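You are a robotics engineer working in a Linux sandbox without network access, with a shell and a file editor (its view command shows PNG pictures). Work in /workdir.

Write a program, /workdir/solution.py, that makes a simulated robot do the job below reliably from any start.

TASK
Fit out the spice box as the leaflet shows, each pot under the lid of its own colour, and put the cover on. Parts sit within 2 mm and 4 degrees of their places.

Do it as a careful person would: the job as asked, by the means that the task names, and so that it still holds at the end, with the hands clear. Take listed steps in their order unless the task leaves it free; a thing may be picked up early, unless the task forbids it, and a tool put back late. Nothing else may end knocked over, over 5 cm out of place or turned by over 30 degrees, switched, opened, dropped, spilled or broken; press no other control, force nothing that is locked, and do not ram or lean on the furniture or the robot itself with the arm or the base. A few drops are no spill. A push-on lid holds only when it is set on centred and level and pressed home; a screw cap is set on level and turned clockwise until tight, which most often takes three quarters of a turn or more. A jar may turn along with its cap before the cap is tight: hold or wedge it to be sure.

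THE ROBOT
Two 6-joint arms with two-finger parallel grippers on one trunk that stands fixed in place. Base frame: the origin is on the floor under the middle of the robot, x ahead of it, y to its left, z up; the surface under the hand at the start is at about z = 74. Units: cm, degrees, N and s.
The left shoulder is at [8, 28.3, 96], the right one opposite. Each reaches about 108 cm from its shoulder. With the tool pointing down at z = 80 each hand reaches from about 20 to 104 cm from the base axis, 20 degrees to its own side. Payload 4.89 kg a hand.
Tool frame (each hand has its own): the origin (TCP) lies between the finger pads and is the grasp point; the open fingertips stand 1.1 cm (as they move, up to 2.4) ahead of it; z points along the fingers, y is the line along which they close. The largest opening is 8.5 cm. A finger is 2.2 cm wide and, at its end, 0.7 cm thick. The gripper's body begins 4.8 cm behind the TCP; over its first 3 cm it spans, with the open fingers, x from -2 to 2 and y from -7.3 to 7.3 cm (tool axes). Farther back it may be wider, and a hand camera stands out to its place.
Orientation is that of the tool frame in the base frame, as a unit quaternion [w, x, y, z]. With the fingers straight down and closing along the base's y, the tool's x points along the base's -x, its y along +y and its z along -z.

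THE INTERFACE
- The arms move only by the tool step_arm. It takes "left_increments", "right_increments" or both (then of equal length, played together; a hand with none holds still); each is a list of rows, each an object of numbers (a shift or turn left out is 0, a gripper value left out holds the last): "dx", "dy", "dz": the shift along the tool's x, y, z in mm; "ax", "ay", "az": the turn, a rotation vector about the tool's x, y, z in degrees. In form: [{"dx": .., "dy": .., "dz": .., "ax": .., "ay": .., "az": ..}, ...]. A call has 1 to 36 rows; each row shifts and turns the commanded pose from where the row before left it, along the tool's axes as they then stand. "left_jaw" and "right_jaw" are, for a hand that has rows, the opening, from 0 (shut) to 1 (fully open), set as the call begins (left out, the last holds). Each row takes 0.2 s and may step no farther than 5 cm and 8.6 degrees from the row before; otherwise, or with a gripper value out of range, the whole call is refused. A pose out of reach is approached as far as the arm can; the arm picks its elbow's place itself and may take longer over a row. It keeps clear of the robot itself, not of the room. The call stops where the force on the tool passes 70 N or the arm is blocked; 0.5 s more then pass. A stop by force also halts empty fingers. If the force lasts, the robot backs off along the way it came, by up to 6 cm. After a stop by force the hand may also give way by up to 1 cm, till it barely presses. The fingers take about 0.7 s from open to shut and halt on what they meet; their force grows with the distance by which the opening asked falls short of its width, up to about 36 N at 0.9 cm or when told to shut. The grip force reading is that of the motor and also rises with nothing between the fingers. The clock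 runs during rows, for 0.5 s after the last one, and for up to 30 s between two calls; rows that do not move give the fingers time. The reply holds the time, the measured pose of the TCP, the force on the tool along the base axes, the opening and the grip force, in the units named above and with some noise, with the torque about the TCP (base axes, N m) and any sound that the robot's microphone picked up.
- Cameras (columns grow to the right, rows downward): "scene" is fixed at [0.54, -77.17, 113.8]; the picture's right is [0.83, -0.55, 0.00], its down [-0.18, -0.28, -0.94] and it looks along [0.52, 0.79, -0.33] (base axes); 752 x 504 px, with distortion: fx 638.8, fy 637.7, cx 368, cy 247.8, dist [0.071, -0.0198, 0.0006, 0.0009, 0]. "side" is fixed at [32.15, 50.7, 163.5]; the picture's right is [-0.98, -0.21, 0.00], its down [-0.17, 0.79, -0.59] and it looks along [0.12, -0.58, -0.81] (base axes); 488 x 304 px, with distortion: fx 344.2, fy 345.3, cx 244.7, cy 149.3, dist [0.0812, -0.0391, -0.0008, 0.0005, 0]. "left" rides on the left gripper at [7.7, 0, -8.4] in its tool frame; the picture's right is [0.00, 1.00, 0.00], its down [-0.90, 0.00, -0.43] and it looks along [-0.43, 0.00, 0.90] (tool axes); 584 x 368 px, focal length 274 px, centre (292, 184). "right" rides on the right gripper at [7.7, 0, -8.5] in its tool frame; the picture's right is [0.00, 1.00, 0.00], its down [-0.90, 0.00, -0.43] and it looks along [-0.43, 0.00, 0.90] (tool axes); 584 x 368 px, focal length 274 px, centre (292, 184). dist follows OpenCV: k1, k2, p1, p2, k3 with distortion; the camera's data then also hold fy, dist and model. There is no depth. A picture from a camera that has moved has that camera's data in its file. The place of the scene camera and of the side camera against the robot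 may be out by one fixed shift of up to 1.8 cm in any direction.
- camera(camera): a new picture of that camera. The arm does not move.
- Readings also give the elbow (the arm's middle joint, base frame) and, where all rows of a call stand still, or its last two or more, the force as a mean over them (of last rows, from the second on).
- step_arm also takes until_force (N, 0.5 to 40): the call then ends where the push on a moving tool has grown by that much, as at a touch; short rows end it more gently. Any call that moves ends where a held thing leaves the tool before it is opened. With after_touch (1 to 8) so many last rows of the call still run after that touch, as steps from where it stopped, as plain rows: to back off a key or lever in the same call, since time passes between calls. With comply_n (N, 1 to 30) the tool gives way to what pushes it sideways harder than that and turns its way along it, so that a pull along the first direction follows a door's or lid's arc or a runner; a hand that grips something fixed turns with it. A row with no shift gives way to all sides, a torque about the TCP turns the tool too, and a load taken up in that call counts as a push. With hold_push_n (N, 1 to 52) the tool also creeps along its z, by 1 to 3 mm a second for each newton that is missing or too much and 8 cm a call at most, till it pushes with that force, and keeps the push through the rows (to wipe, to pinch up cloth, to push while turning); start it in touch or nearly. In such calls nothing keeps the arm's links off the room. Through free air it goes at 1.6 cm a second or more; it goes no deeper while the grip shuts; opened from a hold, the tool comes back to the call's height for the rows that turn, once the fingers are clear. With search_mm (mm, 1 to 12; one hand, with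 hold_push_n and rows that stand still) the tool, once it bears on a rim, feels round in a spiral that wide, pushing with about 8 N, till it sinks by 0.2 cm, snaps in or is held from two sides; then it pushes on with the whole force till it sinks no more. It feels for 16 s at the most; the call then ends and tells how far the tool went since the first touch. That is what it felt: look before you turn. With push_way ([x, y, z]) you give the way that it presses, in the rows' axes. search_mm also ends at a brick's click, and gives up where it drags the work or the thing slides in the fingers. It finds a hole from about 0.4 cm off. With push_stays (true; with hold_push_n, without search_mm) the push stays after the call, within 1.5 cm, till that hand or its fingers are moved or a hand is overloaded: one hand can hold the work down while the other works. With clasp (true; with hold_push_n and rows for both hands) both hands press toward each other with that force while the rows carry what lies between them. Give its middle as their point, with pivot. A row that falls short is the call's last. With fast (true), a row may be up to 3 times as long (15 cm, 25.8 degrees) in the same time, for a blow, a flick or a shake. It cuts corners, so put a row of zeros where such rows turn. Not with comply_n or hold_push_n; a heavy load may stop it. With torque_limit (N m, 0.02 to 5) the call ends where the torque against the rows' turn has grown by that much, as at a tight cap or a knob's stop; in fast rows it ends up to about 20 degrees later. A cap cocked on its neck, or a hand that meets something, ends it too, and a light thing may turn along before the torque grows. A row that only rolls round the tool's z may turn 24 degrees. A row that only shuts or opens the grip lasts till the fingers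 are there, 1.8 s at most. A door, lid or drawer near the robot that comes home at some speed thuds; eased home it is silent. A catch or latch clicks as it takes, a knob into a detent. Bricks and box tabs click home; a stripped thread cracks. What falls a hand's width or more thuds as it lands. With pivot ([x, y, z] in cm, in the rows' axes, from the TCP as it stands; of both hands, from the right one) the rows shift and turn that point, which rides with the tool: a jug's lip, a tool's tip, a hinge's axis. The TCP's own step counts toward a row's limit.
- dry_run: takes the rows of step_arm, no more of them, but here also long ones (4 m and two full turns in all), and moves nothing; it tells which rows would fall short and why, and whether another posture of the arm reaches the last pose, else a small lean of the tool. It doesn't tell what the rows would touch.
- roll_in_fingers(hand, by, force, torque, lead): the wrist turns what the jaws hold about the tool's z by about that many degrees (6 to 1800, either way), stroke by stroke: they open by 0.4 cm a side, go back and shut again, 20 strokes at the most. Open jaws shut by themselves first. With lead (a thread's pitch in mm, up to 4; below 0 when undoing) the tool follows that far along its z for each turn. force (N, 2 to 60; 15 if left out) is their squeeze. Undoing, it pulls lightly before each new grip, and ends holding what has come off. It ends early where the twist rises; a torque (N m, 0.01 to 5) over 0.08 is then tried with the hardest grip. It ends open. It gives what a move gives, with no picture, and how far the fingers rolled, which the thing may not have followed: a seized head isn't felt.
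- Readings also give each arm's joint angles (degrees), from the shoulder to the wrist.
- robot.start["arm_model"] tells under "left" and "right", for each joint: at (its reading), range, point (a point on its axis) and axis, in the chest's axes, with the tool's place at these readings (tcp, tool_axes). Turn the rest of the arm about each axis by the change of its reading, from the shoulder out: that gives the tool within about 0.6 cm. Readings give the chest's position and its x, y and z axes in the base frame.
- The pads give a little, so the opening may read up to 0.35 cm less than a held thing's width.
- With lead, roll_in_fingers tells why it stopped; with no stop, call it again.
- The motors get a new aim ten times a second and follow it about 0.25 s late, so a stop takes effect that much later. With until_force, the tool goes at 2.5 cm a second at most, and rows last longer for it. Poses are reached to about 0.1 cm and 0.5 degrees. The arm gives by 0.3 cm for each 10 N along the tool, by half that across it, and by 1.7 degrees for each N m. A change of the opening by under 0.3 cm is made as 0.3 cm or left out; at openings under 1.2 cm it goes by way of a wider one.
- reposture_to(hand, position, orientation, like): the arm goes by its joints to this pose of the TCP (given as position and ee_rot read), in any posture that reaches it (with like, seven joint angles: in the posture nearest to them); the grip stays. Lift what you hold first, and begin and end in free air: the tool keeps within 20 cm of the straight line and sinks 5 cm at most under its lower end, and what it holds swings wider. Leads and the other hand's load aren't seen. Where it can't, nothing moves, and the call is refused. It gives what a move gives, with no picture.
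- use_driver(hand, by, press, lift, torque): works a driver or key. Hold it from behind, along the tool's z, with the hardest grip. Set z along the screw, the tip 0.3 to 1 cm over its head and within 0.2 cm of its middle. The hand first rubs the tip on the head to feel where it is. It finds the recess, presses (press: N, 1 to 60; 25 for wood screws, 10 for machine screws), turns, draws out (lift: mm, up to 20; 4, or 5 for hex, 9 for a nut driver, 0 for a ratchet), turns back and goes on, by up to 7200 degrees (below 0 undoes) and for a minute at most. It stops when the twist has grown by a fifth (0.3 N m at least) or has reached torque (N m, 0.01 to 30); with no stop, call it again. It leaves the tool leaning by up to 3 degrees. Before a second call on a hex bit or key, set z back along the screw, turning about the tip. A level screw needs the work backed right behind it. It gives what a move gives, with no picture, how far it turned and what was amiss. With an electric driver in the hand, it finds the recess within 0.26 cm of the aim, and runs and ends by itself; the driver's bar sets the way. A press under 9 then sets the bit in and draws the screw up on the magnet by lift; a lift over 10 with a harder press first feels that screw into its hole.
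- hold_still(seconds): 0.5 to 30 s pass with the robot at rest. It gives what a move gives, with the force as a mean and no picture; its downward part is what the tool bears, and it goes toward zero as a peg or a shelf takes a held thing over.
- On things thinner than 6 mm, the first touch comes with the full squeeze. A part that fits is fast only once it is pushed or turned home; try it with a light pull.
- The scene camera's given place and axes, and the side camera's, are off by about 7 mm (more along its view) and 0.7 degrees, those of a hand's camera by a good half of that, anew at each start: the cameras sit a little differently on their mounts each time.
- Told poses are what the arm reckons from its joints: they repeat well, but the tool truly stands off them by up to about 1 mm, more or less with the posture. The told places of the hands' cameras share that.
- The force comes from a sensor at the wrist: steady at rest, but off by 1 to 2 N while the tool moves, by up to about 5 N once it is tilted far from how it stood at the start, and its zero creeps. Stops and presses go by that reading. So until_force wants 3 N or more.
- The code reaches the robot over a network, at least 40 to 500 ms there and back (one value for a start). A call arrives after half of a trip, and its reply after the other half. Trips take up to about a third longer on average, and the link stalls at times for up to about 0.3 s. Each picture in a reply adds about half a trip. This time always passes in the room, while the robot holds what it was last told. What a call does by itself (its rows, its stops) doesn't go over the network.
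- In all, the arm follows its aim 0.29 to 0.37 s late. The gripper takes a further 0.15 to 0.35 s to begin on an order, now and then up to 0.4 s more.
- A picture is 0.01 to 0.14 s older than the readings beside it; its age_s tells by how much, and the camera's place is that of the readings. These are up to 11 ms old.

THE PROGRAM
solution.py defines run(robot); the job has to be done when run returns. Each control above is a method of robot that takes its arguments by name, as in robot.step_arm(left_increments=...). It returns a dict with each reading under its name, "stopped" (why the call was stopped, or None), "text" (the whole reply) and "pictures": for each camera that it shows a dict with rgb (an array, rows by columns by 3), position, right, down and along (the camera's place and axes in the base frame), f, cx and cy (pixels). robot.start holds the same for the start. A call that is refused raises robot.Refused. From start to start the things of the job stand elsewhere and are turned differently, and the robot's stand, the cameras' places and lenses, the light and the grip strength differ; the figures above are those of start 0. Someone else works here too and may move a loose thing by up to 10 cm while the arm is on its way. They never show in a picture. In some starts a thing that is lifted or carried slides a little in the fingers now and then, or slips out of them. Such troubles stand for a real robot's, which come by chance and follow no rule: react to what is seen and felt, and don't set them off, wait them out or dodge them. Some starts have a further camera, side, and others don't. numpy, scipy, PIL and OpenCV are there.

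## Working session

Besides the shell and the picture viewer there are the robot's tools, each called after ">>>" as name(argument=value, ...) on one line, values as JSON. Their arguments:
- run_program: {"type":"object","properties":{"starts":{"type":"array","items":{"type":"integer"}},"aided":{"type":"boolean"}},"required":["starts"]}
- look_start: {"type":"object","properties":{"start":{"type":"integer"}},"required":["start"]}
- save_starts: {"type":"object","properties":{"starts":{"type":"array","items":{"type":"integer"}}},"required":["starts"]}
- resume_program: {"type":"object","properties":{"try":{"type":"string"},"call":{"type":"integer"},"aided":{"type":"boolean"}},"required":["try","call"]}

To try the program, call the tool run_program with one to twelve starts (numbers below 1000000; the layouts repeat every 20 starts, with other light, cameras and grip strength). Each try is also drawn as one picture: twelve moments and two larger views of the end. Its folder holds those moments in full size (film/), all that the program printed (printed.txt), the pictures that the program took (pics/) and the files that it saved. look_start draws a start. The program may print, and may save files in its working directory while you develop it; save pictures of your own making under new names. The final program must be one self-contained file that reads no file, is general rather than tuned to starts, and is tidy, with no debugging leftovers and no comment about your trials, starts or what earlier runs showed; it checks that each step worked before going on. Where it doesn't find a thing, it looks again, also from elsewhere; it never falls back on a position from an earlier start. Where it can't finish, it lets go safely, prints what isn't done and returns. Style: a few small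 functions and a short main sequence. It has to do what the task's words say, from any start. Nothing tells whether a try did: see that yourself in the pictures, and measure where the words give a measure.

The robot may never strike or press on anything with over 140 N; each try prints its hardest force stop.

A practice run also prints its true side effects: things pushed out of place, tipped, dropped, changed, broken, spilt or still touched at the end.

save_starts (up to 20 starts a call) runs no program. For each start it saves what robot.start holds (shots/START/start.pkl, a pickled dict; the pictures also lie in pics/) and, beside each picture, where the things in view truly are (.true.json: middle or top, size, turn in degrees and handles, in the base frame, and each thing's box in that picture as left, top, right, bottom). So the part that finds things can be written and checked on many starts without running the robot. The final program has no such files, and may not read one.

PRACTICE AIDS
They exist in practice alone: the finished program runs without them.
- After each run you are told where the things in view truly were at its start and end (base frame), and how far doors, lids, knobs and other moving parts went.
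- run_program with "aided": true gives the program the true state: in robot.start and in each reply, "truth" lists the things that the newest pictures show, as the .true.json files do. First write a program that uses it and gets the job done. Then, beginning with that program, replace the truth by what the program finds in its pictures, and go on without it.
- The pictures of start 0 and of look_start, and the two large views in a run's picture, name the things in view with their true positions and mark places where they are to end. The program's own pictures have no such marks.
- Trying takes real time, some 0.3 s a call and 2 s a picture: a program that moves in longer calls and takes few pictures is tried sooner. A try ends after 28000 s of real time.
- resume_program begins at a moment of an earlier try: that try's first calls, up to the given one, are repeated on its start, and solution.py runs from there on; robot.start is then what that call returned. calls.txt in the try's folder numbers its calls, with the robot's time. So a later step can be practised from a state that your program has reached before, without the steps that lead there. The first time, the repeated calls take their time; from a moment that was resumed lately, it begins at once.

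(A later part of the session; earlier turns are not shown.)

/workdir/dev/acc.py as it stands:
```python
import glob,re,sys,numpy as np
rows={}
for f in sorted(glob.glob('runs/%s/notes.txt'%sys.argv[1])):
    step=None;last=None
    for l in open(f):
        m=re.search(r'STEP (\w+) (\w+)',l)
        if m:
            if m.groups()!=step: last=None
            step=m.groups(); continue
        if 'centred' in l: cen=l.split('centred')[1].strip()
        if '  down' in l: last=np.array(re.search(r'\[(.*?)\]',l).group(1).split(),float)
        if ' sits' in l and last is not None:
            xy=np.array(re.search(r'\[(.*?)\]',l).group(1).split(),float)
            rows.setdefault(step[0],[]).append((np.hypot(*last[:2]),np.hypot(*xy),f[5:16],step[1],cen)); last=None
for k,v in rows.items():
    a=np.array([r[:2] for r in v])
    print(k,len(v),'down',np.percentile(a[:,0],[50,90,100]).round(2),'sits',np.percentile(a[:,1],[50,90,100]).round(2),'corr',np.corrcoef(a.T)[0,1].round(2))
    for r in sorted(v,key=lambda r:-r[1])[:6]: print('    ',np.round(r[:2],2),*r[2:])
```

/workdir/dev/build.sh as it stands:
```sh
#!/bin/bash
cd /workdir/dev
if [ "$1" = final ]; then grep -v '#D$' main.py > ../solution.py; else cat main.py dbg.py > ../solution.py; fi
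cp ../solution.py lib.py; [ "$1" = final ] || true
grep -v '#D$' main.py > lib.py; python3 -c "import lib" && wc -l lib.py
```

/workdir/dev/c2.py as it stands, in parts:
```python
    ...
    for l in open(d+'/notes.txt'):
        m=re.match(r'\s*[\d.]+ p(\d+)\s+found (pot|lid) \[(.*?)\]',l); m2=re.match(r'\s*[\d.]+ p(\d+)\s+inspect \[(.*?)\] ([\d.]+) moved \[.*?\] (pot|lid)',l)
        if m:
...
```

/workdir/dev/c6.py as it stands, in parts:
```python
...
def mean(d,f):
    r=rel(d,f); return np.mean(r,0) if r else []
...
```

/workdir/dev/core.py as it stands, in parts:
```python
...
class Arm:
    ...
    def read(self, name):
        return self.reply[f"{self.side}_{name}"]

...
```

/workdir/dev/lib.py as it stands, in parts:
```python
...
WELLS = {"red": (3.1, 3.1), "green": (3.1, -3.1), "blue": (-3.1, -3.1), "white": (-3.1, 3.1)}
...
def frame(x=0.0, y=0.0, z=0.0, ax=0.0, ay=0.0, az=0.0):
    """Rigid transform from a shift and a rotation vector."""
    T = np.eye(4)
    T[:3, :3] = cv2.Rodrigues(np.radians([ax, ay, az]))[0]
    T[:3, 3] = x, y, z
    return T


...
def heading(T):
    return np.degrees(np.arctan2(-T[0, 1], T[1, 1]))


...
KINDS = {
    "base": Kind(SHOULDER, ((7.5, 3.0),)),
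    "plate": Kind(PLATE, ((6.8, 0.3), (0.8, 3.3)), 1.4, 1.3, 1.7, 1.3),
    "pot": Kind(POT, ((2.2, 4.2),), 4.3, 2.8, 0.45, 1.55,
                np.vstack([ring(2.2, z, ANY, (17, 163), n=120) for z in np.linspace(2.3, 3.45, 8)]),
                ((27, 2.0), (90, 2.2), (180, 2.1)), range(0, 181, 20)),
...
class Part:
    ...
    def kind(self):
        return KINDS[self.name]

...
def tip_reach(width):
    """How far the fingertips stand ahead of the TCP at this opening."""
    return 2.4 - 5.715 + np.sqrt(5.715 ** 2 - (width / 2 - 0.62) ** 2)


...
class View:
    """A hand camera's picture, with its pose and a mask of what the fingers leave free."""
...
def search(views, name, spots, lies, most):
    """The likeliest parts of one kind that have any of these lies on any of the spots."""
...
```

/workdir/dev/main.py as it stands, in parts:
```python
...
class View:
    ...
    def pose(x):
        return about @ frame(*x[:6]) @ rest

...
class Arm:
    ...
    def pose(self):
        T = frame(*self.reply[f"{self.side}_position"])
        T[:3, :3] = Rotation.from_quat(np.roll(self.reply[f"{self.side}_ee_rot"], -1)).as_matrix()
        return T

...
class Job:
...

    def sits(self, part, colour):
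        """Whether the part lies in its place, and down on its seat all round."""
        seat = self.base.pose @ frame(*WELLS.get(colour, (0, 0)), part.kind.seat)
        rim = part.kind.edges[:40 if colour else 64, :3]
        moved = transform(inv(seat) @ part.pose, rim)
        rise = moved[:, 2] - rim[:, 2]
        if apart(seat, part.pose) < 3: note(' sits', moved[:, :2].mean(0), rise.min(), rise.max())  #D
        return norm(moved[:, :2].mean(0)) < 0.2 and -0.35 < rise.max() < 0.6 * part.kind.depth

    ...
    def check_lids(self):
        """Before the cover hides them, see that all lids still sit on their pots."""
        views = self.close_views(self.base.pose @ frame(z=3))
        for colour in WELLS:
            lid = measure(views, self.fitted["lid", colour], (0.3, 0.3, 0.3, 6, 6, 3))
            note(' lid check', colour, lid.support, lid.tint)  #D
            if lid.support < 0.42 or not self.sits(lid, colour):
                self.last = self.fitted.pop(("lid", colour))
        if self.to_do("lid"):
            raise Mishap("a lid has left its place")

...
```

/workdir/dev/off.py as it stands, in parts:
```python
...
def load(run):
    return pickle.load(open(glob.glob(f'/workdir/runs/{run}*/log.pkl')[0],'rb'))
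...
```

>>> run_program(starts=[61,62,64,65,66,67,68,69,71,73])

```text
start 61: the program ran to its end; ended at 611 s after 305 calls; force stops 0; side effects: none; picture: runs/023_start61/film.png
truly, at the start (base frame, cm): well plate middle [68.6, 31.3, 76.5], turned 142.0 degrees; red spice pot middle [79.8, -14.2, 77.0], turned 127.0 degrees; red pot lid middle [81.5, 28.5, 76.0], turned -174.0 degrees; green spice pot middle [60.9, 16.1, 77.0], turned 80.0 degrees; green pot lid middle [63.3, -25.2, 76.0], turned -90.0 degrees; blue spice pot middle [50.9, 16.1, 77.0], turned -61.0 degrees; blue pot lid middle [57.1, -37.6, 75.8], turned 11.0 degrees; white spice pot middle [56.2, -14.0, 77.0], turned 64.0 degrees; white pot lid middle [55.1, 33.1, 76.0], turned -133.0 degrees; spice box cover middle [77.1, -30.3, 78.4], turned 28.0 degrees; spice box base middle [68.5, 0.0, 76.4], turned -90.0 degrees; blue felt board middle [66.5, 0.0, 74.4], turned -90.0 degrees
truly, at the end (base frame, cm): well plate middle [68.5, 0.0, 78.2], turned -180.0 degrees; red spice pot middle [71.6, 3.1, 77.4], turned 171.0 degrees; red pot lid middle [71.6, 3.1, 80.0], turned -173.0 degrees; green spice pot middle [71.6, -3.1, 77.4], turned 35.0 degrees; green pot lid middle [71.6, -3.1, 80.0], turned -90.0 degrees; blue spice pot middle [65.5, -3.1, 77.4], turned -16.0 degrees; blue pot lid middle [65.5, -3.1, 80.0], turned 12.0 degrees; white spice pot middle [65.4, 3.1, 77.4], turned 20.0 degrees; white pot lid middle [65.4, 3.1, 80.0], turned -132.0 degrees; spice box cover middle [68.5, 0.0, 80.7], turned 0.0 degrees; red pill case middle [58.0, 62.5, 74.9], turned 90.0 degrees; brass paperweight middle [67.0, 62.5, 74.8], turned 100.0 degrees; brown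 mailer right inner wall middle [63.0, 70.3, 74.1], turned to 0.0 degrees (shut 90.0, open 0.0); brown mailer right front ear middle [54.6, 77.5, 74.1], turned to -0.0 degrees (shut 90.0, open 0.0); brown mailer right outer wall middle [63.0, 76.7, 74.1], turned to -0.0 degrees (shut 90.0, open 0.0)
truly, parts that move: brown mailer right inner wall turns from 90 (shut) to 0 (open) degrees: 0 at the start, 0 to 0 on the way, 0 at the end; brown mailer right front ear turns from 90 (shut) to 0 (open) degrees: -0 at the start, -0 to -0 on the way, -0 at the end; brown mailer right outer wall turns from 90 (shut) to 0 (open) degrees: -0 at the start, -0 to -0 on the way, -0 at the end
The spice box is fitted out and covered.

start 62: the program ran to its end; ended at 710 s after 329 calls; force stops 0; side effects: none; picture: runs/023_start62/film.png
truly, at the start (base frame, cm): well plate middle [63.4, 35.7, 76.5], turned -40.0 degrees; red spice pot middle [38.6, -4.4, 77.0], turned -109.0 degrees; red pot lid middle [58.9, 22.2, 76.0], turned 148.0 degrees; green spice pot middle [68.4, 1.6, 76.8], turned 2.0 degrees; green pot lid middle [50.8, -21.2, 76.0], turned -57.0 degrees; blue spice pot middle [42.3, 14.7, 77.0], turned 46.0 degrees; blue pot lid middle [43.1, -33.1, 75.7], turned 2.0 degrees; white spice pot middle [59.6, -11.3, 77.0], turned -86.0 degrees; white pot lid middle [50.2, 34.5, 76.0], turned 70.0 degrees; spice box cover middle [65.4, -28.5, 78.2], turned -90.0 degrees; spice box base middle [53.5, 5.0, 76.4], turned -90.0 degrees; spice box leaflet middle [85.8, 7.5, 87.3], turned -86.0 degrees; blue felt board middle [51.5, 5.0, 74.4], turned -90.0 degrees
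truly, at the end (base frame, cm): well plate middle [53.5, 5.0, 78.2], turned 0.0 degrees; red spice pot middle [56.6, 8.1, 77.4], turned -65.0 degrees; red pot lid middle [56.6, 8.1, 80.0], turned 148.0 degrees; green spice pot middle [56.6, 2.0, 77.4], turned -39.0 degrees; green pot lid middle [56.6, 1.9, 80.0], turned -57.0 degrees; blue spice pot middle [50.4, 1.9, 77.4], turned 90.0 degrees; blue pot lid middle [50.3, 2.0, 80.0], turned 3.0 degrees; white spice pot middle [50.5, 8.1, 77.4], turned -135.0 degrees; white pot lid middle [50.5, 8.1, 80.0], turned 71.0 degrees; spice box cover middle [53.5, 5.0, 80.7], turned -90.0 degrees; red pill case middle [43.0, 67.5, 74.9], turned 90.0 degrees; brass paperweight middle [52.0, 67.5, 74.8], turned 100.0 degrees; brown mailer right inner wall middle [48.0, 75.4, 74.1], turned to 0.0 degrees (shut 90.0, open 0.0); green trinket case middle [62.0, 71.0, 74.8], turned -96.0 degrees; brown mailer right wall top middle [48.0, 78.5, 74.1], turned to 0.0 degrees (shut 90.0, open 0.0); brown mailer right outer wall middle [48.0, 81.8, 74.1], turned to -0.0 degrees (shut 90.0, open 0.0)
truly, parts that move: brown mailer right inner wall turns from 90 (shut) to 0 (open) degrees: 0 at the start, 0 to 0 on the way, 0 at the end; brown mailer right wall top turns from 90 (shut) to 0 (open) degrees: 0 at the start, 0 to 0 on the way, 0 at the end; brown mailer right outer wall turns from 90 (shut) to 0 (open) degrees: -0 at the start, -0 to -0 on the way, -0 at the end
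The spice box is fitted out and covered.

start 64: the program ran to its end; ended at 571 s after 301 calls; force stops 0; side effects: none; picture: runs/023_start64/film.png
truly, at the start (base frame, cm): well plate middle [53.8, 36.4, 76.5], turned 88.0 degrees; red spice pot middle [61.4, -7.2, 77.0], turned 113.0 degrees; red pot lid middle [40.5, 7.7, 76.0], turned -135.0 degrees; green spice pot middle [61.6, 16.6, 77.0], turned -45.0 degrees; green pot lid middle [36.0, -25.7, 76.0], turned -164.0 degrees; blue spice pot middle [48.2, 17.4, 77.0], turned 68.0 degrees; blue pot lid middle [42.0, -1.1, 76.0], turned -93.0 degrees; white spice pot middle [54.0, -8.7, 77.0], turned -163.0 degrees; white pot lid middle [53.3, 24.9, 76.0], turned -58.0 degrees; spice box cover middle [66.2, -26.2, 78.3], turned -20.0 degrees; spice box base middle [53.5, 5.0, 76.4], turned -90.0 degrees; blue felt board middle [51.5, 5.0, 74.4], turned -90.0 degrees; spice box leaflet middle [82.0, 16.9, 87.3], turned -81.0 degrees; brass paperweight middle [52.0, 67.5, 74.8], turned 100.0 degrees; green trinket case middle [62.0, 71.0, 74.8], turned -96.0 degrees
truly, at the end (base frame, cm): well plate middle [53.5, 5.0, 78.2], turned 90.0 degrees; red spice pot middle [56.6, 8.0, 77.4], turned 159.0 degrees; red pot lid middle [56.6, 8.0, 80.0], turned -135.0 degrees; green spice pot middle [56.7, 1.9, 77.4], turned -90.0 degrees; green pot lid middle [56.7, 1.9, 80.0], turned -165.0 degrees; blue spice pot middle [50.4, 1.9, 77.4], turned 112.0 degrees; blue pot lid middle [50.5, 1.9, 80.0], turned -93.0 degrees; white spice pot middle [50.4, 8.0, 77.4], turned 152.0 degrees; white pot lid middle [50.3, 8.1, 80.0], turned -57.0 degrees; spice box cover middle [53.5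, 5.0, 80.7], turned 0.0 degrees
truly, parts that move: brown mailer right inner wall turns from 90 (shut) to 0 (open) degrees: 0 at the start, 0 to 0 on the way, 0 at the end
The spice box is fitted out and covered.

start 65: the program ran to its end; ended at 627 s after 291 calls; force stops 0; side effects: none; picture: runs/023_start65/film.png
truly, at the start (base frame, cm): well plate middle [55.9, 17.0, 76.5], turned -105.0 degrees; red spice pot middle [42.4, 10.3, 77.0], turned -34.0 degrees; red pot lid middle [31.5, -3.6, 76.0], turned -30.0 degrees; green spice pot middle [43.8, 28.8, 76.6], turned -3.0 degrees; green pot lid middle [36.7, -20.3, 76.0], turned -62.0 degrees; blue spice pot middle [59.8, -2.5, 77.0], turned 27.0 degrees; blue pot lid middle [43.8, -34.7, 76.0], turned -119.0 degrees; white spice pot middle [50.7, 5.1, 77.0], turned -116.0 degrees; white pot lid middle [35.1, 25.1, 76.0], turned -142.0 degrees; spice box cover middle [58.8, -30.5, 78.4], turned -112.0 degrees; spice box base middle [48.5, -10.0, 76.4], turned -90.0 degrees; blue felt board middle [46.5, -10.0, 74.4], turned -90.0 degrees; spice box leaflet middle [81.9, -7.1, 87.3], turned -86.0 degrees
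truly, at the end (base frame, cm): well plate middle [48.5, -10.0, 78.2], turned -90.0 degrees; red spice pot middle [51.6, -6.9, 77.4], turned 10.0 degrees; red pot lid middle [51.6, -6.9, 80.0], turned -30.0 degrees; green spice pot middle [51.5, -13.2, 77.4], turned -50.0 degrees; green pot lid middle [51.4, -13.2, 80.0], turned -61.0 degrees; blue spice pot middle [45.4, -13.1, 77.4], turned 72.0 degrees; blue pot lid middle [45.4, -13.1, 80.0], turned -119.0 degrees; white spice pot middle [45.4, -7.0, 77.4], turned -161.0 degrees; white pot lid middle [45.4, -7.0, 80.0], turned -142.0 degrees; spice box cover middle [48.5, -10.0, 80.7], turned -90.0 degrees; brass paperweight middle [47.0, 52.5, 74.8], turned 100.0 degrees; red pill case middle [38.0, 52.5, 74.9], turned 90.0 degrees; brown mailer right inner wall middle [43.0, 60.3, 74.1], turned to 0.0 degrees (shut 90.0, open 0.0); green trinket case middle [57.0, 56.0, 74.8], turned -96.0 degrees; brown mailer right wall top middle [43.0, 63.5, 74.1], turned to 0.0 degrees (shut 90.0, open 0.0); brown mailer right outer wall middle [43.0, 66.7, 74.1], turned to -0.0 degrees (shut 90.0, open 0.0)
truly, parts that move: brown mailer right inner wall turns from 90 (shut) to 0 (open) degrees: 0 at the start, 0 to 0 on the way, 0 at the end; brown mailer right wall top turns from 90 (shut) to 0 (open) degrees: 0 at the start, 0 to 0 on the way, 0 at the end; brown mailer right outer wall turns from 90 (shut) to 0 (open) degrees: -0 at the start, -0 to -0 on the way, -0 at the end
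The spice box is fitted out and covered.

start 66: the program ran to its end; ended at 608 s after 309 calls; force stops 0; side effects: none; picture: runs/023_start66/film.png
truly, at the start (base frame, cm): well plate middle [77.1, 24.9, 76.5], turned -170.0 degrees; red spice pot middle [64.7, -36.6, 77.0], turned 37.0 degrees; red pot lid middle [57.5, 0.7, 76.0], turned -124.0 degrees; green spice pot middle [65.2, 23.4, 77.0], turned -92.0 degrees; green pot lid middle [79.8, -16.1, 76.0], turned -111.0 degrees; blue spice pot middle [56.6, -10.1, 77.0], turned -156.0 degrees; blue pot lid middle [57.5, -33.7, 76.0], turned 163.0 degrees; white spice pot middle [81.9, 9.0, 77.0], turned -148.0 degrees; white pot lid middle [59.9, 34.3, 75.1], turned 150.0 degrees; spice box cover middle [83.4, -36.2, 78.4], turned 86.0 degrees; spice box base middle [73.5, -5.0, 76.4], turned -90.0 degrees; blue felt board middle [71.5, -5.0, 74.4], turned -90.0 degrees; red pill case middle [63.0, 57.5, 74.9], turned 90.0 degrees; brass paperweight middle [72.0, 57.5, 74.8], turned 100.0 degrees
truly, at the end (base frame, cm): well plate middle [73.6, -5.0, 78.2], turned -180.0 degrees; red spice pot middle [76.7, -1.9, 77.4], turned 82.0 degrees; red pot lid middle [76.6, -1.9, 80.0], turned -125.0 degrees; green spice pot middle [76.6, -8.0, 77.4], turned -135.0 degrees; green pot lid middle [76.5, -8.0, 80.0], turned -108.0 degrees; blue spice pot middle [70.4, -8.1, 77.4], turned -116.0 degrees; blue pot lid middle [70.5, -8.2, 80.0], turned 164.0 degrees; white spice pot middle [70.5, -1.9, 77.4], turned 167.0 degrees; white pot lid middle [70.5, -1.9, 80.0], turned 150.0 degrees; spice box cover middle [73.5, -5.0, 80.7], turned 90.0 degrees; red pill case middle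 [63.0, 57.5, 74.9], turned 90.0 degrees; brown mailer right front ear middle [59.6, 72.5, 74.1], turned to -0.0 degrees (shut 90.0, open 0.0); brown mailer right inner wall middle [68.0, 65.3, 74.1], turned to 0.0 degrees (shut 90.0, open 0.0); brass paperweight middle [72.0, 57.5, 74.8], turned 100.0 degrees; brown mailer right wall top middle [68.0, 68.5, 74.1], turned to 0.0 degrees (shut 90.0, open 0.0); brown mailer right outer wall middle [68.0, 71.7, 74.1], turned to -0.0 degrees (shut 90.0, open 0.0)
truly, parts that move: brown mailer right front ear turns from 90 (shut) to 0 (open) degrees: -0 at the start, -0 to -0 on the way, -0 at the end; brown mailer right inner wall turns from 90 (shut) to 0 (open) degrees: 0 at the start, 0 to 0 on the way, 0 at the end; brown mailer right wall top turns from 90 (shut) to 0 (open) degrees: 0 at the start, 0 to 0 on the way, 0 at the end; brown mailer right outer wall turns from 90 (shut) to 0 (open) degrees: -0 at the start, -0 to -0 on the way, -0 at the end
The spice box is fitted out and covered.

start 67: the program ran to its end; ended at 632 s after 295 calls; force stops 0; side effects: none; picture: runs/023_start67/film.png
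truly, at the start (base frame, cm): well plate middle [76.8, 34.9, 76.5], turned -9.0 degrees; red spice pot middle [61.3, -27.9, 77.0], turned -51.0 degrees; red pot lid middle [92.0, 16.9, 76.0], turned -24.0 degrees; green spice pot middle [92.0, 26.8, 77.0], turned 120.0 degrees; green pot lid middle [62.8, -35.2, 76.0], turned -74.0 degrees; blue spice pot middle [61.1, -5.0, 77.0], turned 56.0 degrees; blue pot lid middle [59.9, -19.9, 75.8], turned 62.0 degrees; white spice pot middle [79.9, -15.0, 77.0], turned 164.0 degrees; white pot lid middle [83.0, 11.7, 76.0], turned -9.0 degrees; spice box cover middle [83.0, -32.8, 78.4], turned 30.0 degrees; red pill case middle [68.0, 62.5, 74.9], turned 90.0 degrees; spice box base middle [78.5, 0.0, 76.4], turned -90.0 degrees; brass paperweight middle [77.0, 62.5, 74.8], turned 100.0 degrees; blue felt board middle [76.5, 0.0, 74.4], turned -90.0 degrees
truly, at the end (base frame, cm): well plate middle [78.5, 0.0, 78.2], turned 0.0 degrees; red spice pot middle [81.7, 3.1, 77.4], turned -4.0 degrees; red pot lid middle [81.7, 3.1, 80.0], turned -24.0 degrees; green spice pot middle [81.6, -3.1, 77.4], turned 74.0 degrees; green pot lid middle [81.7, -3.0, 80.0], turned -74.0 degrees; blue spice pot middle [75.4, -3.1, 77.4], turned 102.0 degrees; blue pot lid middle [75.3, -3.1, 80.0], turned 58.0 degrees; white spice pot middle [75.4, 3.2, 77.4], turned 121.0 degrees; white pot lid middle [75.4, 3.1, 80.0], turned -10.0 degrees; spice box cover middle [78.5, 0.0, 80.7], turned 0.0 degrees; red pill case middle [68.0, 62.5, 74.9], turned 90.0 degrees; brown mailer right front ear middle [64.6, 77.5, 74.1], turned to -0.0 degrees (shut 90.0, open 0.0)
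truly, parts that move: brown mailer right front ear turns from 90 (shut) to 0 (open) degrees: -0 at the start, -0 to -0 on the way, -0 at the end; brown mailer right inner wall turns from 90 (shut) to 0 (open) degrees: 0 at the start, 0 to 0 on the way, 0 at the end
The spice box is fitted out and covered.

start 68: the program ran to its end; ended at 738 s after 360 calls; force stops 0; side effects: none; picture: runs/023_start68/film.png
truly, at the start (base frame, cm): well plate middle [49.3, 36.5, 76.5], turned -17.0 degrees; red spice pot middle [29.6, -18.8, 76.8], turned 66.0 degrees; red pot lid middle [31.5, 27.5, 76.0], turned 156.0 degrees; green spice pot middle [44.9, -18.3, 77.0], turned 86.0 degrees; green pot lid middle [31.5, -33.2, 76.0], turned 0.0 degrees; blue spice pot middle [31.1, 16.0, 77.0], turned -77.0 degrees; blue pot lid middle [43.4, -36.6, 76.0], turned 77.0 degrees; white spice pot middle [61.7, 4.7, 77.0], turned -165.0 degrees; white pot lid middle [35.1, 3.4, 76.0], turned -151.0 degrees; spice box cover middle [58.9, -21.3, 78.4], turned 73.0 degrees; spice box leaflet middle [83.6, -1.2, 87.3], turned -91.0 degrees; spice box base middle [48.5, 0.0, 76.4], turned -90.0 degrees; blue felt board middle [46.5, 0.0, 74.4], turned -90.0 degrees
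truly, at the end (base frame, cm): well plate middle [48.5, 0.0, 78.2], turned 0.0 degrees; red spice pot middle [51.6, 3.0, 77.4], turned 109.0 degrees; red pot lid middle [51.6, 3.1, 80.0], turned 150.0 degrees; green spice pot middle [51.5, -3.1, 77.4], turned 41.0 degrees; green pot lid middle [51.5, -3.2, 80.0], turned -1.0 degrees; blue spice pot middle [45.4, -3.1, 77.4], turned -32.0 degrees; blue pot lid middle [45.4, -3.0, 80.0], turned 77.0 degrees; white spice pot middle [45.4, 3.1, 77.4], turned 149.0 degrees; white pot lid middle [45.5, 3.1, 80.0], turned -151.0 degrees; spice box cover middle [48.5, 0.0, 80.7], turned 90.0 degrees
truly, parts that move: brown mailer right inner wall turns from 90 (shut) to 0 (open) degrees: 0 at the start, 0 to 0 on the way, 0 at the end
the pot is not where it was; looking again
The spice box is fitted out and covered.

start 69: the program ran to its end; ended at 745 s after 347 calls; force stops 0; side effects: none; picture: runs/023_start69/film.png
truly, at the start (base frame, cm): well plate middle [65.2, 28.5, 76.5], turned -167.0 degrees; red spice pot middle [65.6, -18.4, 77.0], turned 81.0 degrees; red pot lid middle [54.1, 26.6, 76.0], turned 107.0 degrees; green spice pot middle [53.7, 6.5, 77.0], turned 110.0 degrees; green pot lid middle [36.7, -41.2, 76.0], turned 134.0 degrees; blue spice pot middle [39.6, -13.4, 77.0], turned -102.0 degrees; blue pot lid middle [42.1, -0.8, 76.0], turned -39.0 degrees; white spice pot middle [63.4, 6.4, 77.0], turned 25.0 degrees; white pot lid middle [37.1, 9.0, 76.0], turned -163.0 degrees; spice box cover middle [55.0, -36.9, 78.4], turned 19.0 degrees; spice box base middle [53.5, -5.0, 76.4], turned -90.0 degrees; blue felt board middle [51.5, -5.0, 74.4],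 turned -90.0 degrees; spice box leaflet middle [84.6, -16.0, 87.3], turned -105.0 degrees; brass paperweight middle [52.0, 57.5, 74.8], turned 100.0 degrees; green trinket case middle [62.0, 61.0, 74.8], turned -96.0 degrees
truly, at the end (base frame, cm): well plate middle [53.5, -5.0, 78.2], turned 180.0 degrees; red spice pot middle [56.6, -1.9, 77.4], turned -175.0 degrees; red pot lid middle [56.6, -1.9, 80.0], turned 107.0 degrees; green spice pot middle [56.6, -8.0, 77.4], turned 124.0 degrees; green pot lid middle [56.6, -8.0, 80.0], turned 134.0 degrees; blue spice pot middle [50.4, -8.0, 77.4], turned -56.0 degrees; blue pot lid middle [50.5, -8.0, 80.0], turned -39.0 degrees; white spice pot middle [50.5, -1.9, 77.4], turned -20.0 degrees; white pot lid middle [50.5, -1.9, 80.0], turned -164.0 degrees; spice box cover middle [53.5, -5.0, 80.7], turned 0.0 degrees; red pill case middle [43.0, 57.5, 74.9], turned 90.0 degrees; brass paperweight middle [52.0, 57.5, 74.8], turned 100.0 degrees; brown mailer right inner wall middle [48.0, 65.3, 74.1], turned to 0.0 degrees (shut 90.0, open 0.0); brown mailer right wall top middle [48.0, 68.5, 74.1], turned to 0.0 degrees (shut 90.0, open 0.0); green trinket case middle [62.0, 61.0, 74.8], turned -96.0 degrees; brown mailer right outer wall middle [48.0, 71.7, 74.1], turned to -0.0 degrees (shut 90.0, open 0.0)
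truly, parts that move: brown mailer right inner wall turns from 90 (shut) to 0 (open) degrees: 0 at the start, 0 to 0 on the way, 0 at the end; brown mailer right wall top turns from 90 (shut) to 0 (open) degrees: 0 at the start, 0 to 0 on the way, 0 at the end; brown mailer right outer wall turns from 90 (shut) to 0 (open) degrees: -0 at the start, -0 to -0 on the way, -0 at the end
the right hand was held up: stopped in row 7 (right hand): the held thing left the tool; the commanded pose is now the measured one; looking again
The spice box is fitted out and covered.

start 71: the program ran to its end; ended at 687 s after 363 calls; force stops 0; side effects: none; picture: runs/023_start71/film.png
truly, at the start (base frame, cm): well plate middle [59.8, 37.4, 76.5], turned 116.0 degrees; red spice pot middle [61.7, 13.7, 77.0], turned -94.0 degrees; red pot lid middle [31.6, 20.6, 76.0], turned -77.0 degrees; green spice pot middle [58.6, 21.5, 77.0], turned 59.0 degrees; green pot lid middle [43.1, -0.7, 76.0], turned 97.0 degrees; blue spice pot middle [44.1, 26.8, 77.0], turned -38.0 degrees; blue pot lid middle [29.9, -26.0, 75.8], turned -135.0 degrees; white spice pot middle [36.1, 0.1, 77.0], turned -22.0 degrees; white pot lid middle [36.6, 46.5, 76.0], turned -67.0 degrees; spice box cover middle [49.2, -15.5, 78.4], turned 16.0 degrees; spice box base middle [48.5, 10.0, 76.4], turned -90.0 degrees; blue felt board middle [46.5, 10.0, 74.4], turned -90.0 degrees; spice box leaflet middle [79.4, 11.7, 87.3], turned -90.0 degrees; red pill case middle [38.0, 72.5, 74.9], turned 90.0 degrees; brass paperweight middle [47.0, 72.5, 74.8], turned 100.0 degrees; green trinket case middle [57.0, 76.0, 74.8], turned -96.0 degrees
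truly, at the end (base frame, cm): well plate middle [48.5, 9.9, 78.2], turned 90.0 degrees; red spice pot middle [51.6, 12.9, 77.4], turned -48.0 degrees; red pot lid middle [51.6, 13.0, 80.0], turned -77.0 degrees; green spice pot middle [51.6, 6.8, 77.4], turned 16.0 degrees; green pot lid middle [51.7, 6.8, 80.0], turned 97.0 degrees; blue spice pot middle [45.4, 6.8, 77.4], turned 7.0 degrees; blue pot lid middle [45.4, 6.9, 80.0], turned -169.0 degrees; white spice pot middle [45.4, 12.9, 77.4], turned -66.0 degrees; white pot lid middle [45.4, 12.9, 80.0], turned -67.0 degrees; spice box cover middle [48.5, 9.9, 80.7], turned 0.0 degrees
truly, parts that move: brown mailer right inner wall turns from 90 (shut) to 0 (open) degrees: 0 at the start, 0 to 0 on the way, 0 at the end; brown mailer right wall top turns from 90 (shut) to 0 (open) degrees: 0 at the start, 0 to 0 on the way, 0 at the end; brown mailer right outer wall turns from 90 (shut) to 0 (open) degrees: -0 at the start, -0 to -0 on the way, -0 at the end
The spice box is fitted out and covered.

start 73: the program ran to its end; ended at 707 s after 352 calls; force stops 0; side effects: none; picture: runs/023_start73/film.png
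truly, at the start (base frame, cm): well plate middle [82.5, 37.5, 76.5], turned -118.0 degrees; red spice pot middle [61.5, 16.8, 77.0], turned -65.0 degrees; red pot lid middle [60.9, 24.1, 76.0], turned 145.0 degrees; green spice pot middle [74.2, 21.7, 77.0], turned 80.0 degrees; green pot lid middle [65.8, -37.6, 75.8], turned 111.0 degrees; blue spice pot middle [59.5, 7.6, 76.7], turned 49.0 degrees; blue pot lid middle [67.0, -1.4, 76.0], turned -154.0 degrees; white spice pot middle [60.7, -29.0, 77.0], turned 132.0 degrees; white pot lid middle [67.0, 39.0, 75.2], turned -145.0 degrees; spice box cover middle [82.7, -30.8, 78.4], turned 104.0 degrees; red pill case middle [68.0, 62.5, 74.9], turned 90.0 degrees; brass paperweight middle [77.0, 62.5, 74.8], turned 100.0 degrees; brown mailer right inner wall middle [73.0, 70.3, 74.1], turned to 0.0 degrees (shut 90.0, open 0.0); green trinket case middle [87.0, 66.0, 74.8], turned -96.0 degrees; blue felt board middle [76.5, 0.0, 74.4], turned -90.0 degrees; spice box base middle [78.5, 0.0, 76.4], turned -90.0 degrees
truly, at the end (base frame, cm): well plate middle [78.5, 0.0, 78.2], turned -90.0 degrees; red spice pot middle [81.5, 3.1, 77.4], turned -20.0 degrees; red pot lid middle [81.5, 3.0, 80.0], turned 145.0 degrees; green spice pot middle [81.6, -3.1, 77.4], turned 35.0 degrees; green pot lid middle [81.6, -3.1, 80.0], turned 103.0 degrees; blue spice pot middle [75.4, -3.0, 77.4], turned 92.0 degrees; blue pot lid middle [75.4, -3.0, 80.0], turned -154.0 degrees; white spice pot middle [75.4, 3.0, 77.4], turned 87.0 degrees; white pot lid middle [75.4, 3.1, 80.0], turned -145.0 degrees; spice box cover middle [78.5, 0.0, 80.7], turned 90.0 degrees; red pill case middle [68.0, 62.5, 74.9], turned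 90.0 degrees; brown mailer right front ear middle [64.6, 77.5, 74.1], turned to -0.0 degrees (shut 90.0, open 0.0)
truly, parts that move: brown mailer right inner wall turns from 90 (shut) to 0 (open) degrees: 0 at the start, 0 to 0 on the way, 0 at the end; brown mailer right front ear turns from 90 (shut) to 0 (open) degrees: -0 at the start, -0 to -0 on the way, -0 at the end; brown mailer right wall top turns from 90 (shut) to 0 (open) degrees: 0 at the start, 0 to 0 on the way, 0 at the end; brown mailer right outer wall turns from 90 (shut) to 0 (open) degrees: -0 at the start, -0 to -0 on the way, -0 at the end
the right hand was held up: stopped in row 7 (right hand): the held thing left the tool; the commanded pose is now the measured one; looking again
The spice box is fitted out and covered.
```

```bash
cd /workdir/dev; echo 65; grep -E "STEP (pot|lid) green|STEP cover|sits|down|centred|hold|base" ../runs/023_start65/notes.txt | awk '/STEP pot green/{p=1} /STEP lid green/{p=1} /STEP cover/{p=1} p{print} /sits/&&!c{p=0} /STEP cover/{c=1}' | cut -c1-110; echo 71;  grep -E "STEP|sits|down| base " ../runs/023_start71/notes.txt | cut -c1-90 | head -60; cd ..; python3 dev/acc.py '02[23]_*'
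```

```text
65
 231.2 p038 STEP pot green
 257.5 p042  hold [-0.00 -0.04 -0.07 0.01 -0.08 0.13] 0.77 4.39
 257.5 p042  base [0.01 0.02 0.00 -0.00 0.00 0.09] 1.00
 262.1 p042   centred 0 [-0.01 -0.03]
 267.2 p042   down (0, 0) [0.02 0.04 0.07 -0.03 0.02 -0.02] stopped in row 22 (left hand): the force on the to
 271.4 p042 STEP pot green
 277.9 p044  sits [0.07 0.01] -0.06 -0.03
 417.6 p062 STEP lid green
 447.3 p066  hold [-0.05 -0.07 0.14 0.75 -1.99 4.19] 0.77 1.40
 447.3 p066  base [-0.02 -0.01 -0.00 0.00 0.00 0.04] 1.00
 454.9 p066   centred 3 [ 0.01 -0.05]
 458.5 p066   down (0, 0) [-0.07 -0.06 -0.30 -0.34 -0.08 -0.00] stopped in row 14 (right hand): the force on t
 462.4 p066 STEP lid green
 469.6 p068  sits [-0.14 -0.07] -0.13 -0.09
 564.8 p080 STEP cover None
 573.9 p082  sits [ 0.01 -0.04] -0.08 -0.04
 573.9 p082  sits [-0.17 -0.09] -0.11 -0.03
 573.9 p082  sits [0.05 0.01] -0.03 0.02
 573.9 p082  sits [ 0.04 -0.1 ] -0.07 0.05
 602.0 p086  hold [0.04 -0.11 0.02 0.07 0.42 0.07] 0.92 2.16
 602.0 p086  base [0.00 -0.03 -0.00 0.00 -0.00 -0.09] 1.00
 607.6 p086   centred 1 [-0.02 -0.05]
 611.0 p086   down (0, 0) [-0.00 0.04 -0.07 0.00 -0.03 -0.17] stopped in row 14 (right hand): the force on the
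 614.6 p086 STEP cover None
 622.4 p088  sits [0.   0.05] -0.08 -0.07
71
  96.8 p025 STEP plate None
 149.9 p029  base [0.00 -0.05 -0.00 0.00 -0.00 -0.16] 1.00
 160.0 p029   down (0, 0) [-0.02 -0.01 0.12 0.13 0.12 0.01] stopped in row 19 (left hand):
 164.1 p029 STEP plate None
 170.6 p031  sits [-0.   -0.09] 0.02 0.07
 170.6 p031 STEP pot red
 194.6 p035  base [0.05 -0.08 -0.00 0.00 0.00 -0.05] 1.00
 204.5 p035   down (0, 0) [0.01 -0.03 -0.03 -0.15 -0.17 -0.27] stopped in row 23 (left han
 208.6 p035 STEP pot red
 217.6 p037  sits [ 0.02 -0.03] -0.05 -0.04
 217.6 p037 STEP pot green
 242.0 p041  base [-0.04 0.02 -0.00 -0.00 0.00 0.08] 1.00
 251.8 p041   down (0, 0) [0.06 0.03 0.02 0.04 0.00 0.32] stopped in row 23 (left hand): t
 255.9 p041 STEP pot green
 262.4 p043  sits [-0.01 -0.03] -0.07 -0.06
 262.4 p043 STEP pot blue
 286.9 p047  base [0.05 0.01 -0.00 -0.00 0.00 -0.04] 1.00
 296.0 p047   down (0, 0) [-0.00 0.01 1.15 -0.21 0.23 -0.31] stopped in row 11 (left hand)
 298.2 p048  base [-0.01 -0.04 -0.00 -0.00 0.00 0.00] 1.00
 305.5 p048   down (0, 0) [-0.01 -0.03 1.48 0.29 0.15 0.19] stopped in row 7 (left hand): 
 307.8 p049  base [0.02 0.03 -0.00 0.00 0.00 -0.01] 1.00
 314.9 p049   down (0.15, 0) [0.04 -0.04 1.60 -0.06 -0.40 0.16] stopped in row 7 (left han
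 317.2 p050  base [0.01 -0.00 -0.00 -0.00 0.00 0.06] 1.00
 327.4 p050   down (-0.15, 0) [0.01 -0.01 0.03 -0.02 0.08 0.10] stopped in row 22 (left ha
 331.6 p050 STEP pot blue
 340.5 p052  sits [-0.06  0.06] -0.18 -0.03
 340.5 p052 STEP pot white
 369.7 p056  base [0.03 -0.09 -0.00 0.00 -0.00 -0.06] 0.95
 377.7 p056   down (0, 0) [-0.04 0.03 1.14 0.23 0.22 -0.14] stopped in row 11 (right hand)
 379.9 p057  base [-0.02 -0.01 -0.00 0.00 0.00 -0.06] 0.98
 389.9 p057   down (0, 0) [-0.01 0.02 0.05 0.20 0.00 0.33] stopped in row 21 (right hand):
 394.1 p057 STEP pot white
 400.6 p059  sits [0.12 0.01] -0.06 0.05
 400.6 p059 STEP lid red
 431.0 p063  base [-0.05 -0.02 -0.00 -0.00 0.00 -0.04] 1.00
 443.3 p063   down (0, 0) [0.03 0.02 -0.15 -0.12 -0.27 0.07] stopped in row 15 (left hand)
 447.2 p063 STEP lid red
 454.4 p065  sits [ 0.02 -0.04] -0.11 -0.08
 454.4 p065 STEP lid green
 481.8 p069  base [0.03 -0.00 -0.00 -0.00 0.00 0.01] 1.00
 489.4 p069   down (0, 0) [0.03 0.01 -0.04 -0.18 -0.03 -0.02] stopped in row 13 (right han
 493.4 p069 STEP lid green
 500.5 p071  sits [ 0.06 -0.02] -0.16 -0.06
 500.5 p071 STEP lid blue
 536.6 p075  base [0.00 -0.02 -0.00 -0.00 0.00 0.04] 0.98
 548.9 p075   down (0, 0) [-0.01 0.08 -0.11 0.24 0.08 -0.12] stopped in row 14 (right hand
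 552.9 p075 STEP lid blue
 560.0 p077  sits [-0.03  0.09] -0.07 -0.02
 560.0 p077 STEP lid white
 588.8 p081  base [0.01 0.02 -0.00 0.00 0.00 -0.05] 1.00
 600.2 p081   down (0, 0) [0.02 -0.08 0.43 -0.20 0.54 0.00] stopped in row 8 (left hand): 
 602.3 p082  base [0.02 -0.01 -0.00 -0.00 0.00 0.00] 1.00
 610.4 p082   down (0, 0) [0.01 0.00 -0.12 0.14 -0.08 0.01] stopped in row 14 (left hand):
 614.4 p082 STEP lid white
 621.5 p084  sits [-0.03 -0.06] -0.05 0.06
 621.5 p084 STEP cover None
 630.5 p086  sits [-0.04 -0.  ] -0.09 -0.05
 630.5 p086  sits [0.08 0.01] -0.17 -0.10
 630.5 p086  sits [-0.04  0.06] -0.07 -0.04
 630.5 p086  sits [-0.03 -0.13] -0.11 0.18
plate 20 down [0.03 0.06 0.15] sits [0.04 0.08 0.12] corr 0.55
     [0.15 0.12] 022_start61 None 0 [-0.01 -0.02]
     [0.02 0.09] 023_start71 None 1 [0.03 0.02]
     [0.06 0.08] 023_start68 None 1 [0.01 0.04]
     [0.01 0.08] 022_start63 None 3 [ 0.02 -0.06]
     [0.03 0.05] 022_start58 None 1 [ 0.02 -0.02]
     [0.02 0.05] 022_start52 None 0 [0.02 0.03]
pot 80 down [0.04 0.1  0.14] sits [0.07 0.14 0.17] corr 0.03
     [0.05 0.17] 023_start65 white 0 [0.02 0.01]
     [0.03 0.16] 022_start57 red 2 [-0.02 -0.02]
     [0.01 0.16] 022_start59 blue 1 [-0.01 -0.  ]
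     [0.07 0.16] 023_start64 blue 1 [ 0.   -0.03]
     [0.1  0.15] 022_start54 white 1 [-0.05 -0.01]
     [0.07 0.14] 023_start67 white 1 [ 0.02 -0.04]
lid 81 down [0.05 0.09 0.11] sits [0.06 0.13 0.21] corr 0.44
     [0.09 0.21] 022_start54 green 0 [-0.    0.04]
     [0.06 0.18] 022_start54 green 0 [0.04 0.  ]
     [0.05 0.18] 022_start52 red 1 [-0.03 -0.02]
     [0.01 0.17] 022_start55 red 0 [ 0.02 -0.04]
     [0.09 0.16] 023_start65 green 3 [ 0.01 -0.05]
     [0.11 0.15] 023_start67 green 3 [-0.03  0.04]
cover 20 down [0.04 0.06 0.06] sits [0.04 0.07 0.09] corr 0.04
     [0.06 0.09] 022_start55 None 3 [0.06 0.03]
     [0.02 0.08] 022_start50 None 3 [-0.    0.02]
     [0.02 0.07] 022_start54 None 2 [-0.05  0.01]
     [0.03 0.06] 022_start61 None 3 [ 0.06 -0.05]
     [0.05 0.06] 023_start66 None 3 [ 0.04 -0.04]
     [0.04 0.05] 022_start59 None 2 [-0.04  0.04]
```

```bash
cd /workdir/dev; cat > a2.py <<'E'
import glob,re,sys,pickle,numpy as np
from lib import *
def vec(l): return np.array(re.search(r'\[(.*?)\]',l).group(1).split(),float)
out=[]
for f in sorted(glob.glob('../runs/02[023]_*/notes.txt')):
    L=pickle.load(open(f.replace('notes.txt','log.pkl'),'rb'))
    step=None;cur={}
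    for l in open(f):
        p=int(re.search(r' p(-?\d+)',l).group(1)) if re.search(r' p(-?\d+)',l) else -1
        m=re.search(r'STEP (\w+) (\w+)',l)
        if m:
            if m.groups()!=step: cur={}
            step=m.groups(); continue
        if 'MISHAP' in l: cur={}
        if '  inspect' in l and 'down' not in cur: cur['insp']=vec(l)
        if '  way' in l: cur['way']=vec(l); cur['n']=0
        if '  pre' in l: cur['pre']=vec(l); cur['pre_view']=L[p]
        if '  grip' in l: cur['width']=float(l.split()[3])
        if '  hold' in l: cur['hold']=vec(l); cur['sup']=float(l.split(']')[1].split()[0]); cur['view']=L[p]; cur['n']=cur.get('n',0)+1; cur.setdefault('first',L[p])
        if '  base' in l: cur['dbase']=vec(l)
        if '  down' in l: cur['down']=vec(l); cur['aside']=eval(re.search(r'\(.*?\)',l).group(0))
        if ' sits' in l and 'down' in cur:
            cur.update(sits=vec(l),name=step[0],colour=step[1],run=f[8:19],after=[L[p-1],L[p]]); out.append(cur); cur={}
for c in out:
    c.pop('pre_view',None)
pickle.dump([c for c in out if c['name'] in('lid',)],open('HOLD_lid.pkl','wb'))
pickle.dump([c for c in out if c['name'] in('pot',)],open('HOLD_pot.pkl','wb'))
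E
python3 a2.py; cat > a3.py <<'E'
import pickle,sys,numpy as np
from lib import *
np.set_printoptions(precision=2,suppress=True,linewidth=170)
def V(e): return View(e['picture'],e['mount'],e['tool'],e['width'])
def prep(name):
    C=pickle.load(open(f'HOLD_{name}.pkl','rb')); kind=KINDS[name]
    for c in C:
        e=c['view']; pads=e['tool']@frame(z=tip_reach(kind.grip)-0.6); T0=e['tool']@e['hold']
        T=pads@frame(*c['hold'])@inv(pads)@T0; hold=inv(e['tool'])@T
        base=e['base']@frame(*c['dbase']); x,y=WELLS[c['colour']]
        turn=-heading(inv(hold))+45*np.sign(x*y)*(name=='pot')
        seat0=base@frame(x,y,kind.seat,az=turn); seat=frame(*c['aside'])@seat0
        c['tool_end']=seat@frame(*c['down'])@inv(hold); c['used']=hold; c['T0']=T0; c['pads']=pads
        c['true']=(base@frame(x+c['sits'][0],y+c['sits'][1],kind.seat))[:3,3]   # where it ended
        c['seat']=seat0[:3,3]
        c['miss']=(c['tool_end']@hold)[:3,3]-c['seat']; c['err']=c['true']-(c['tool_end']@hold)[:3,3]
    return C
if __name__=='__main__':
  for name in ('lid','pot'):
    C=prep(name); R=np.array([frame(az=-heading(c['tool_end']))[:3,:3] for c in C])
    err=np.einsum('nij,nj->ni',R,np.array([c['err'] for c in C])); miss=np.einsum('nij,nj->ni',R,np.array([c['miss'] for c in C])); fin=err+miss
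    H=np.array([c['hold'] for c in C])
    print(name,len(C),'err mean',err.mean(0),'sd',err.std(0),'miss',miss.mean(0),miss.std(0),'final',fin.mean(0),fin.std(0))
    for lab,x in (('errz',err[:,2]),('missx',miss[:,0]),('missy',miss[:,1]),('hx',H[:,0]),('hy',H[:,1]),('hz',H[:,2]),('hroll',H[:,3]),('hpitch',H[:,4])):
        print('  ',lab,'sd %.2f'%x.std(),'corr with final x,y',np.corrcoef(x,fin[:,0])[0,1].round(2),np.corrcoef(x,fin[:,1])[0,1].round(2),'slope',np.polyfit(x,fin[:,0],1)[0].round(2),np.polyfit(x,fin[:,1],1)[0].round(2))
    for i in np.argsort(-norm(fin[:,:2],axis=1))[:10]: print('    ',C[i]['run'],C[i]['colour'],'fin',fin[i,:2],'miss',miss[i],'hold',H[i],C[i]['sup'],C[i]['n'],C[i]['aside'],C[i].get('way',np.zeros(6))[3:].round())
E
python3 a3.py
```

```text
lid 121 err mean [-0.01  0.01  0.07] sd [0.05 0.04 0.08] miss [ 0.02  0.   -0.07] [0.04 0.04 0.08] final [0.01 0.01 0.  ] [0.06 0.05 0.  ]
   errz sd 0.08 corr with final x,y -0.48 -0.19 slope -0.35 -0.14
   missx sd 0.04 corr with final x,y 0.6 0.05 slope 0.84 0.07
   missy sd 0.04 corr with final x,y 0.1 0.62 slope 0.15 0.89
   hx sd 0.02 corr with final x,y 0.12 -0.04 slope 0.29 -0.09
   hy sd 0.09 corr with final x,y -0.0 0.3 slope -0.0 0.18
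   hz sd 0.09 corr with final x,y -0.21 -0.04 slope -0.13 -0.03
   hroll sd 0.33 corr with final x,y -0.02 -0.13 slope -0.0 -0.02
   hpitch sd 2.37 corr with final x,y 0.26 0.01 slope 0.01 0.0
     022_start54 green fin [0.16 0.13] miss [-0.01  0.08  0.15] hold [-0.08 -0.05  0.07  0.38 -3.75 -0.42] 0.47 2 (0, 0) [ 23.  19. -73.]
     022_start54 green fin [0.18 0.01] miss [ 0.09  0.01 -0.04] hold [0.08 0.09 0.04 0.67 9.29 1.45] 0.63 3 (0.15, 0) [-0. -0. -0.]
     022_start52 red fin [0.11 0.14] miss [0.05 0.15 0.09] hold [-0.02 -0.02 -0.11 -0.64 12.38  0.32] 0.79 5 (0, 0.15) [-1.  1. -0.]
     022_start55 red fin [ 0.05 -0.16] miss [0.01 0.   0.03] hold [ 0.07 -0.   -0.17  0.74  2.14 -2.21] 0.6 1 (0, 0) [-14. -16. -89.]
     020_start45 red fin [ 0.16 -0.  ] miss [ 0.11 -0.02  0.06] hold [ 0.02 -0.1  -0.2   0.43  2.48  5.18] 0.68 1 (0, 0) [ 0. -1. -0.]
     023_start65 green fin [-0.14 -0.07] miss [-0.08 -0.05 -0.3 ] hold [-0.05 -0.07  0.14  0.75 -1.99  4.19] 0.77 1 (0, 0) [-0.  1. -0.]
     023_start67 green fin [0.12 0.09] miss [ 0.11  0.02 -0.14] hold [ 0.    0.16  0.08 -0.02  0.53 -0.34] 0.67 1 (0, 0) [-0. -1.  0.]
     023_start69 green fin [0.06 0.13] miss [ 0.07  0.05 -0.09] hold [ 0.    0.08 -0.02 -0.01 -0.78 -0.11] 0.53 1 (0, 0) [0. 0. 0.]
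     020_start46 white fin [ 0.13 -0.06] miss [ 0.04 -0.    0.04] hold [-0.   -0.   -0.01  0.01  0.43  0.02] 0.61 1 (0, 0) [-1.  2. -0.]
     020_start53 blue fin [-0.01  0.14] miss [ 0.01  0.09 -0.05] hold [ 0.01  0.2   0.11 -0.05 -0.14  0.34] 0.82 1 (0, 0) [-1.  2. -0.]
pot 120 err mean [ 0.01  0.   -0.05] sd [0.06 0.03 0.08] miss [0.02 0.01 0.05] [0.05 0.04 0.08] final [0.03 0.01 0.  ] [0.06 0.05 0.  ]
   errz sd 0.08 corr with final x,y -0.28 0.12 slope -0.21 0.07
   missx sd 0.05 corr with final x,y 0.35 -0.13 slope 0.43 -0.12
   missy sd 0.04 corr with final x,y -0.14 0.7 slope -0.22 0.79
   hx sd 0.03 corr with final x,y -0.03 -0.07 slope -0.06 -0.09
   hy sd 0.09 corr with final x,y -0.12 0.13 slope -0.08 0.06
   hz sd 0.05 corr with final x,y -0.44 0.01 slope -0.52 0.01
   hroll sd 0.20 corr with final x,y -0.01 0.13 slope -0.0 0.03
   hpitch sd 2.31 corr with final x,y -0.14 0.12 slope -0.0 0.0
     023_start65 white fin [ 0.17 -0.01] miss [ 0.05 -0.02  0.11] hold [ 0.01 -0.08 -0.06 -0.17  0.26 -0.01] 0.66 1 (0, 0) [-0.  0. -0.]
     020_start56 green fin [-0.16  0.05] miss [ 0.01  0.07 -0.01] hold [ 0.01  0.07  0.02 -0.04  3.71 -0.17] 0.43 1 (0, 0) [ -0. -25.   0.]
     022_start57 red fin [0.13 0.1 ] miss [0.14 0.1  0.02] hold [ 0.   -0.03 -0.02 -0.03  0.15  0.01] 0.81 5 (0, 0.15) [0. 1. 0.]
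     022_start59 blue fin [ 0.01 -0.16] miss [ 0.1  -0.12  0.13] hold [ 0.01  0.01 -0.03  0.02  0.09  0.32] 0.7 3 (0.15, 0) [-17.  -0.   0.]
     023_start64 blue fin [0.13 0.08] miss [0.07 0.02 0.05] hold [ 0.08 -0.02 -0.08 -0.57 -0.05  2.65] 0.61 1 (0, 0) [0. 1. 0.]
     022_start54 white fin [-0.13  0.06] miss [-0.02  0.1   0.01] hold [-0.    0.19 -0.01 -0.05  2.96  0.38] 0.53 1 (0, 0) [0. 0. 0.]
     023_start67 white fin [-0.12  0.08] miss [-0.06  0.03 -0.02] hold [-0.    0.25  0.08 -0.17  2.81  0.53] 0.49 1 (0, 0) [0. 0. 0.]
     020_start47 white fin [0.13 0.05] miss [ 0.07 -0.    0.03] hold [ 0.01 -0.17 -0.03  0.15  0.72 -0.21] 0.46 1 (0, 0) [  0.   0. -45.]
     020_start45 red fin [0.12 0.08] miss [0.03 0.03 0.07] hold [-0.01 -0.01 -0.12  0.3   6.84  2.41] 0.96 2 (0, 0) [0. 0. 0.]
     023_start62 green fin [-0.08  0.11] miss [-0.05  0.14 -0.05] hold [-0.    0.01  0.01  0.    0.12  0.14] 0.85 5 (0, 0.15) [ 0.  5. -0.]
```

```bash
cd /workdir/dev; python3 - <<'E'
s=open('main.py').read()
def rep(a,b):
    global s
    assert s.count(a)==1,(s.count(a),a)
    s=s.replace(a,b)
rep("    def sits(self, part, colour):","    def sits(self, part, colour, within=0.17):")
rep("norm(moved[:, :2].mean(0)) < 0.2 and","norm(moved[:, :2].mean(0)) < within and")
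rep("not self.sits(lid, colour):","not self.sits(lid, colour, 0.25):")
open('main.py','w').write(s)
s=open('drops.txt').read()
rep("def _hn(self, name):\n","def _hn(self, lost):\n    name = lost.name\n")
rep("_hunt(self, name)","_hunt(self, lost)")
rep("self.trail[:3, 3]","lost.pose[:3, 3]")
open('drops.txt','w').write(s)
E
./build.sh; cp main.py main_v7.py; cat main.py dbg.py drops.txt > ../solution.py
```

```text
836 lib.py
```

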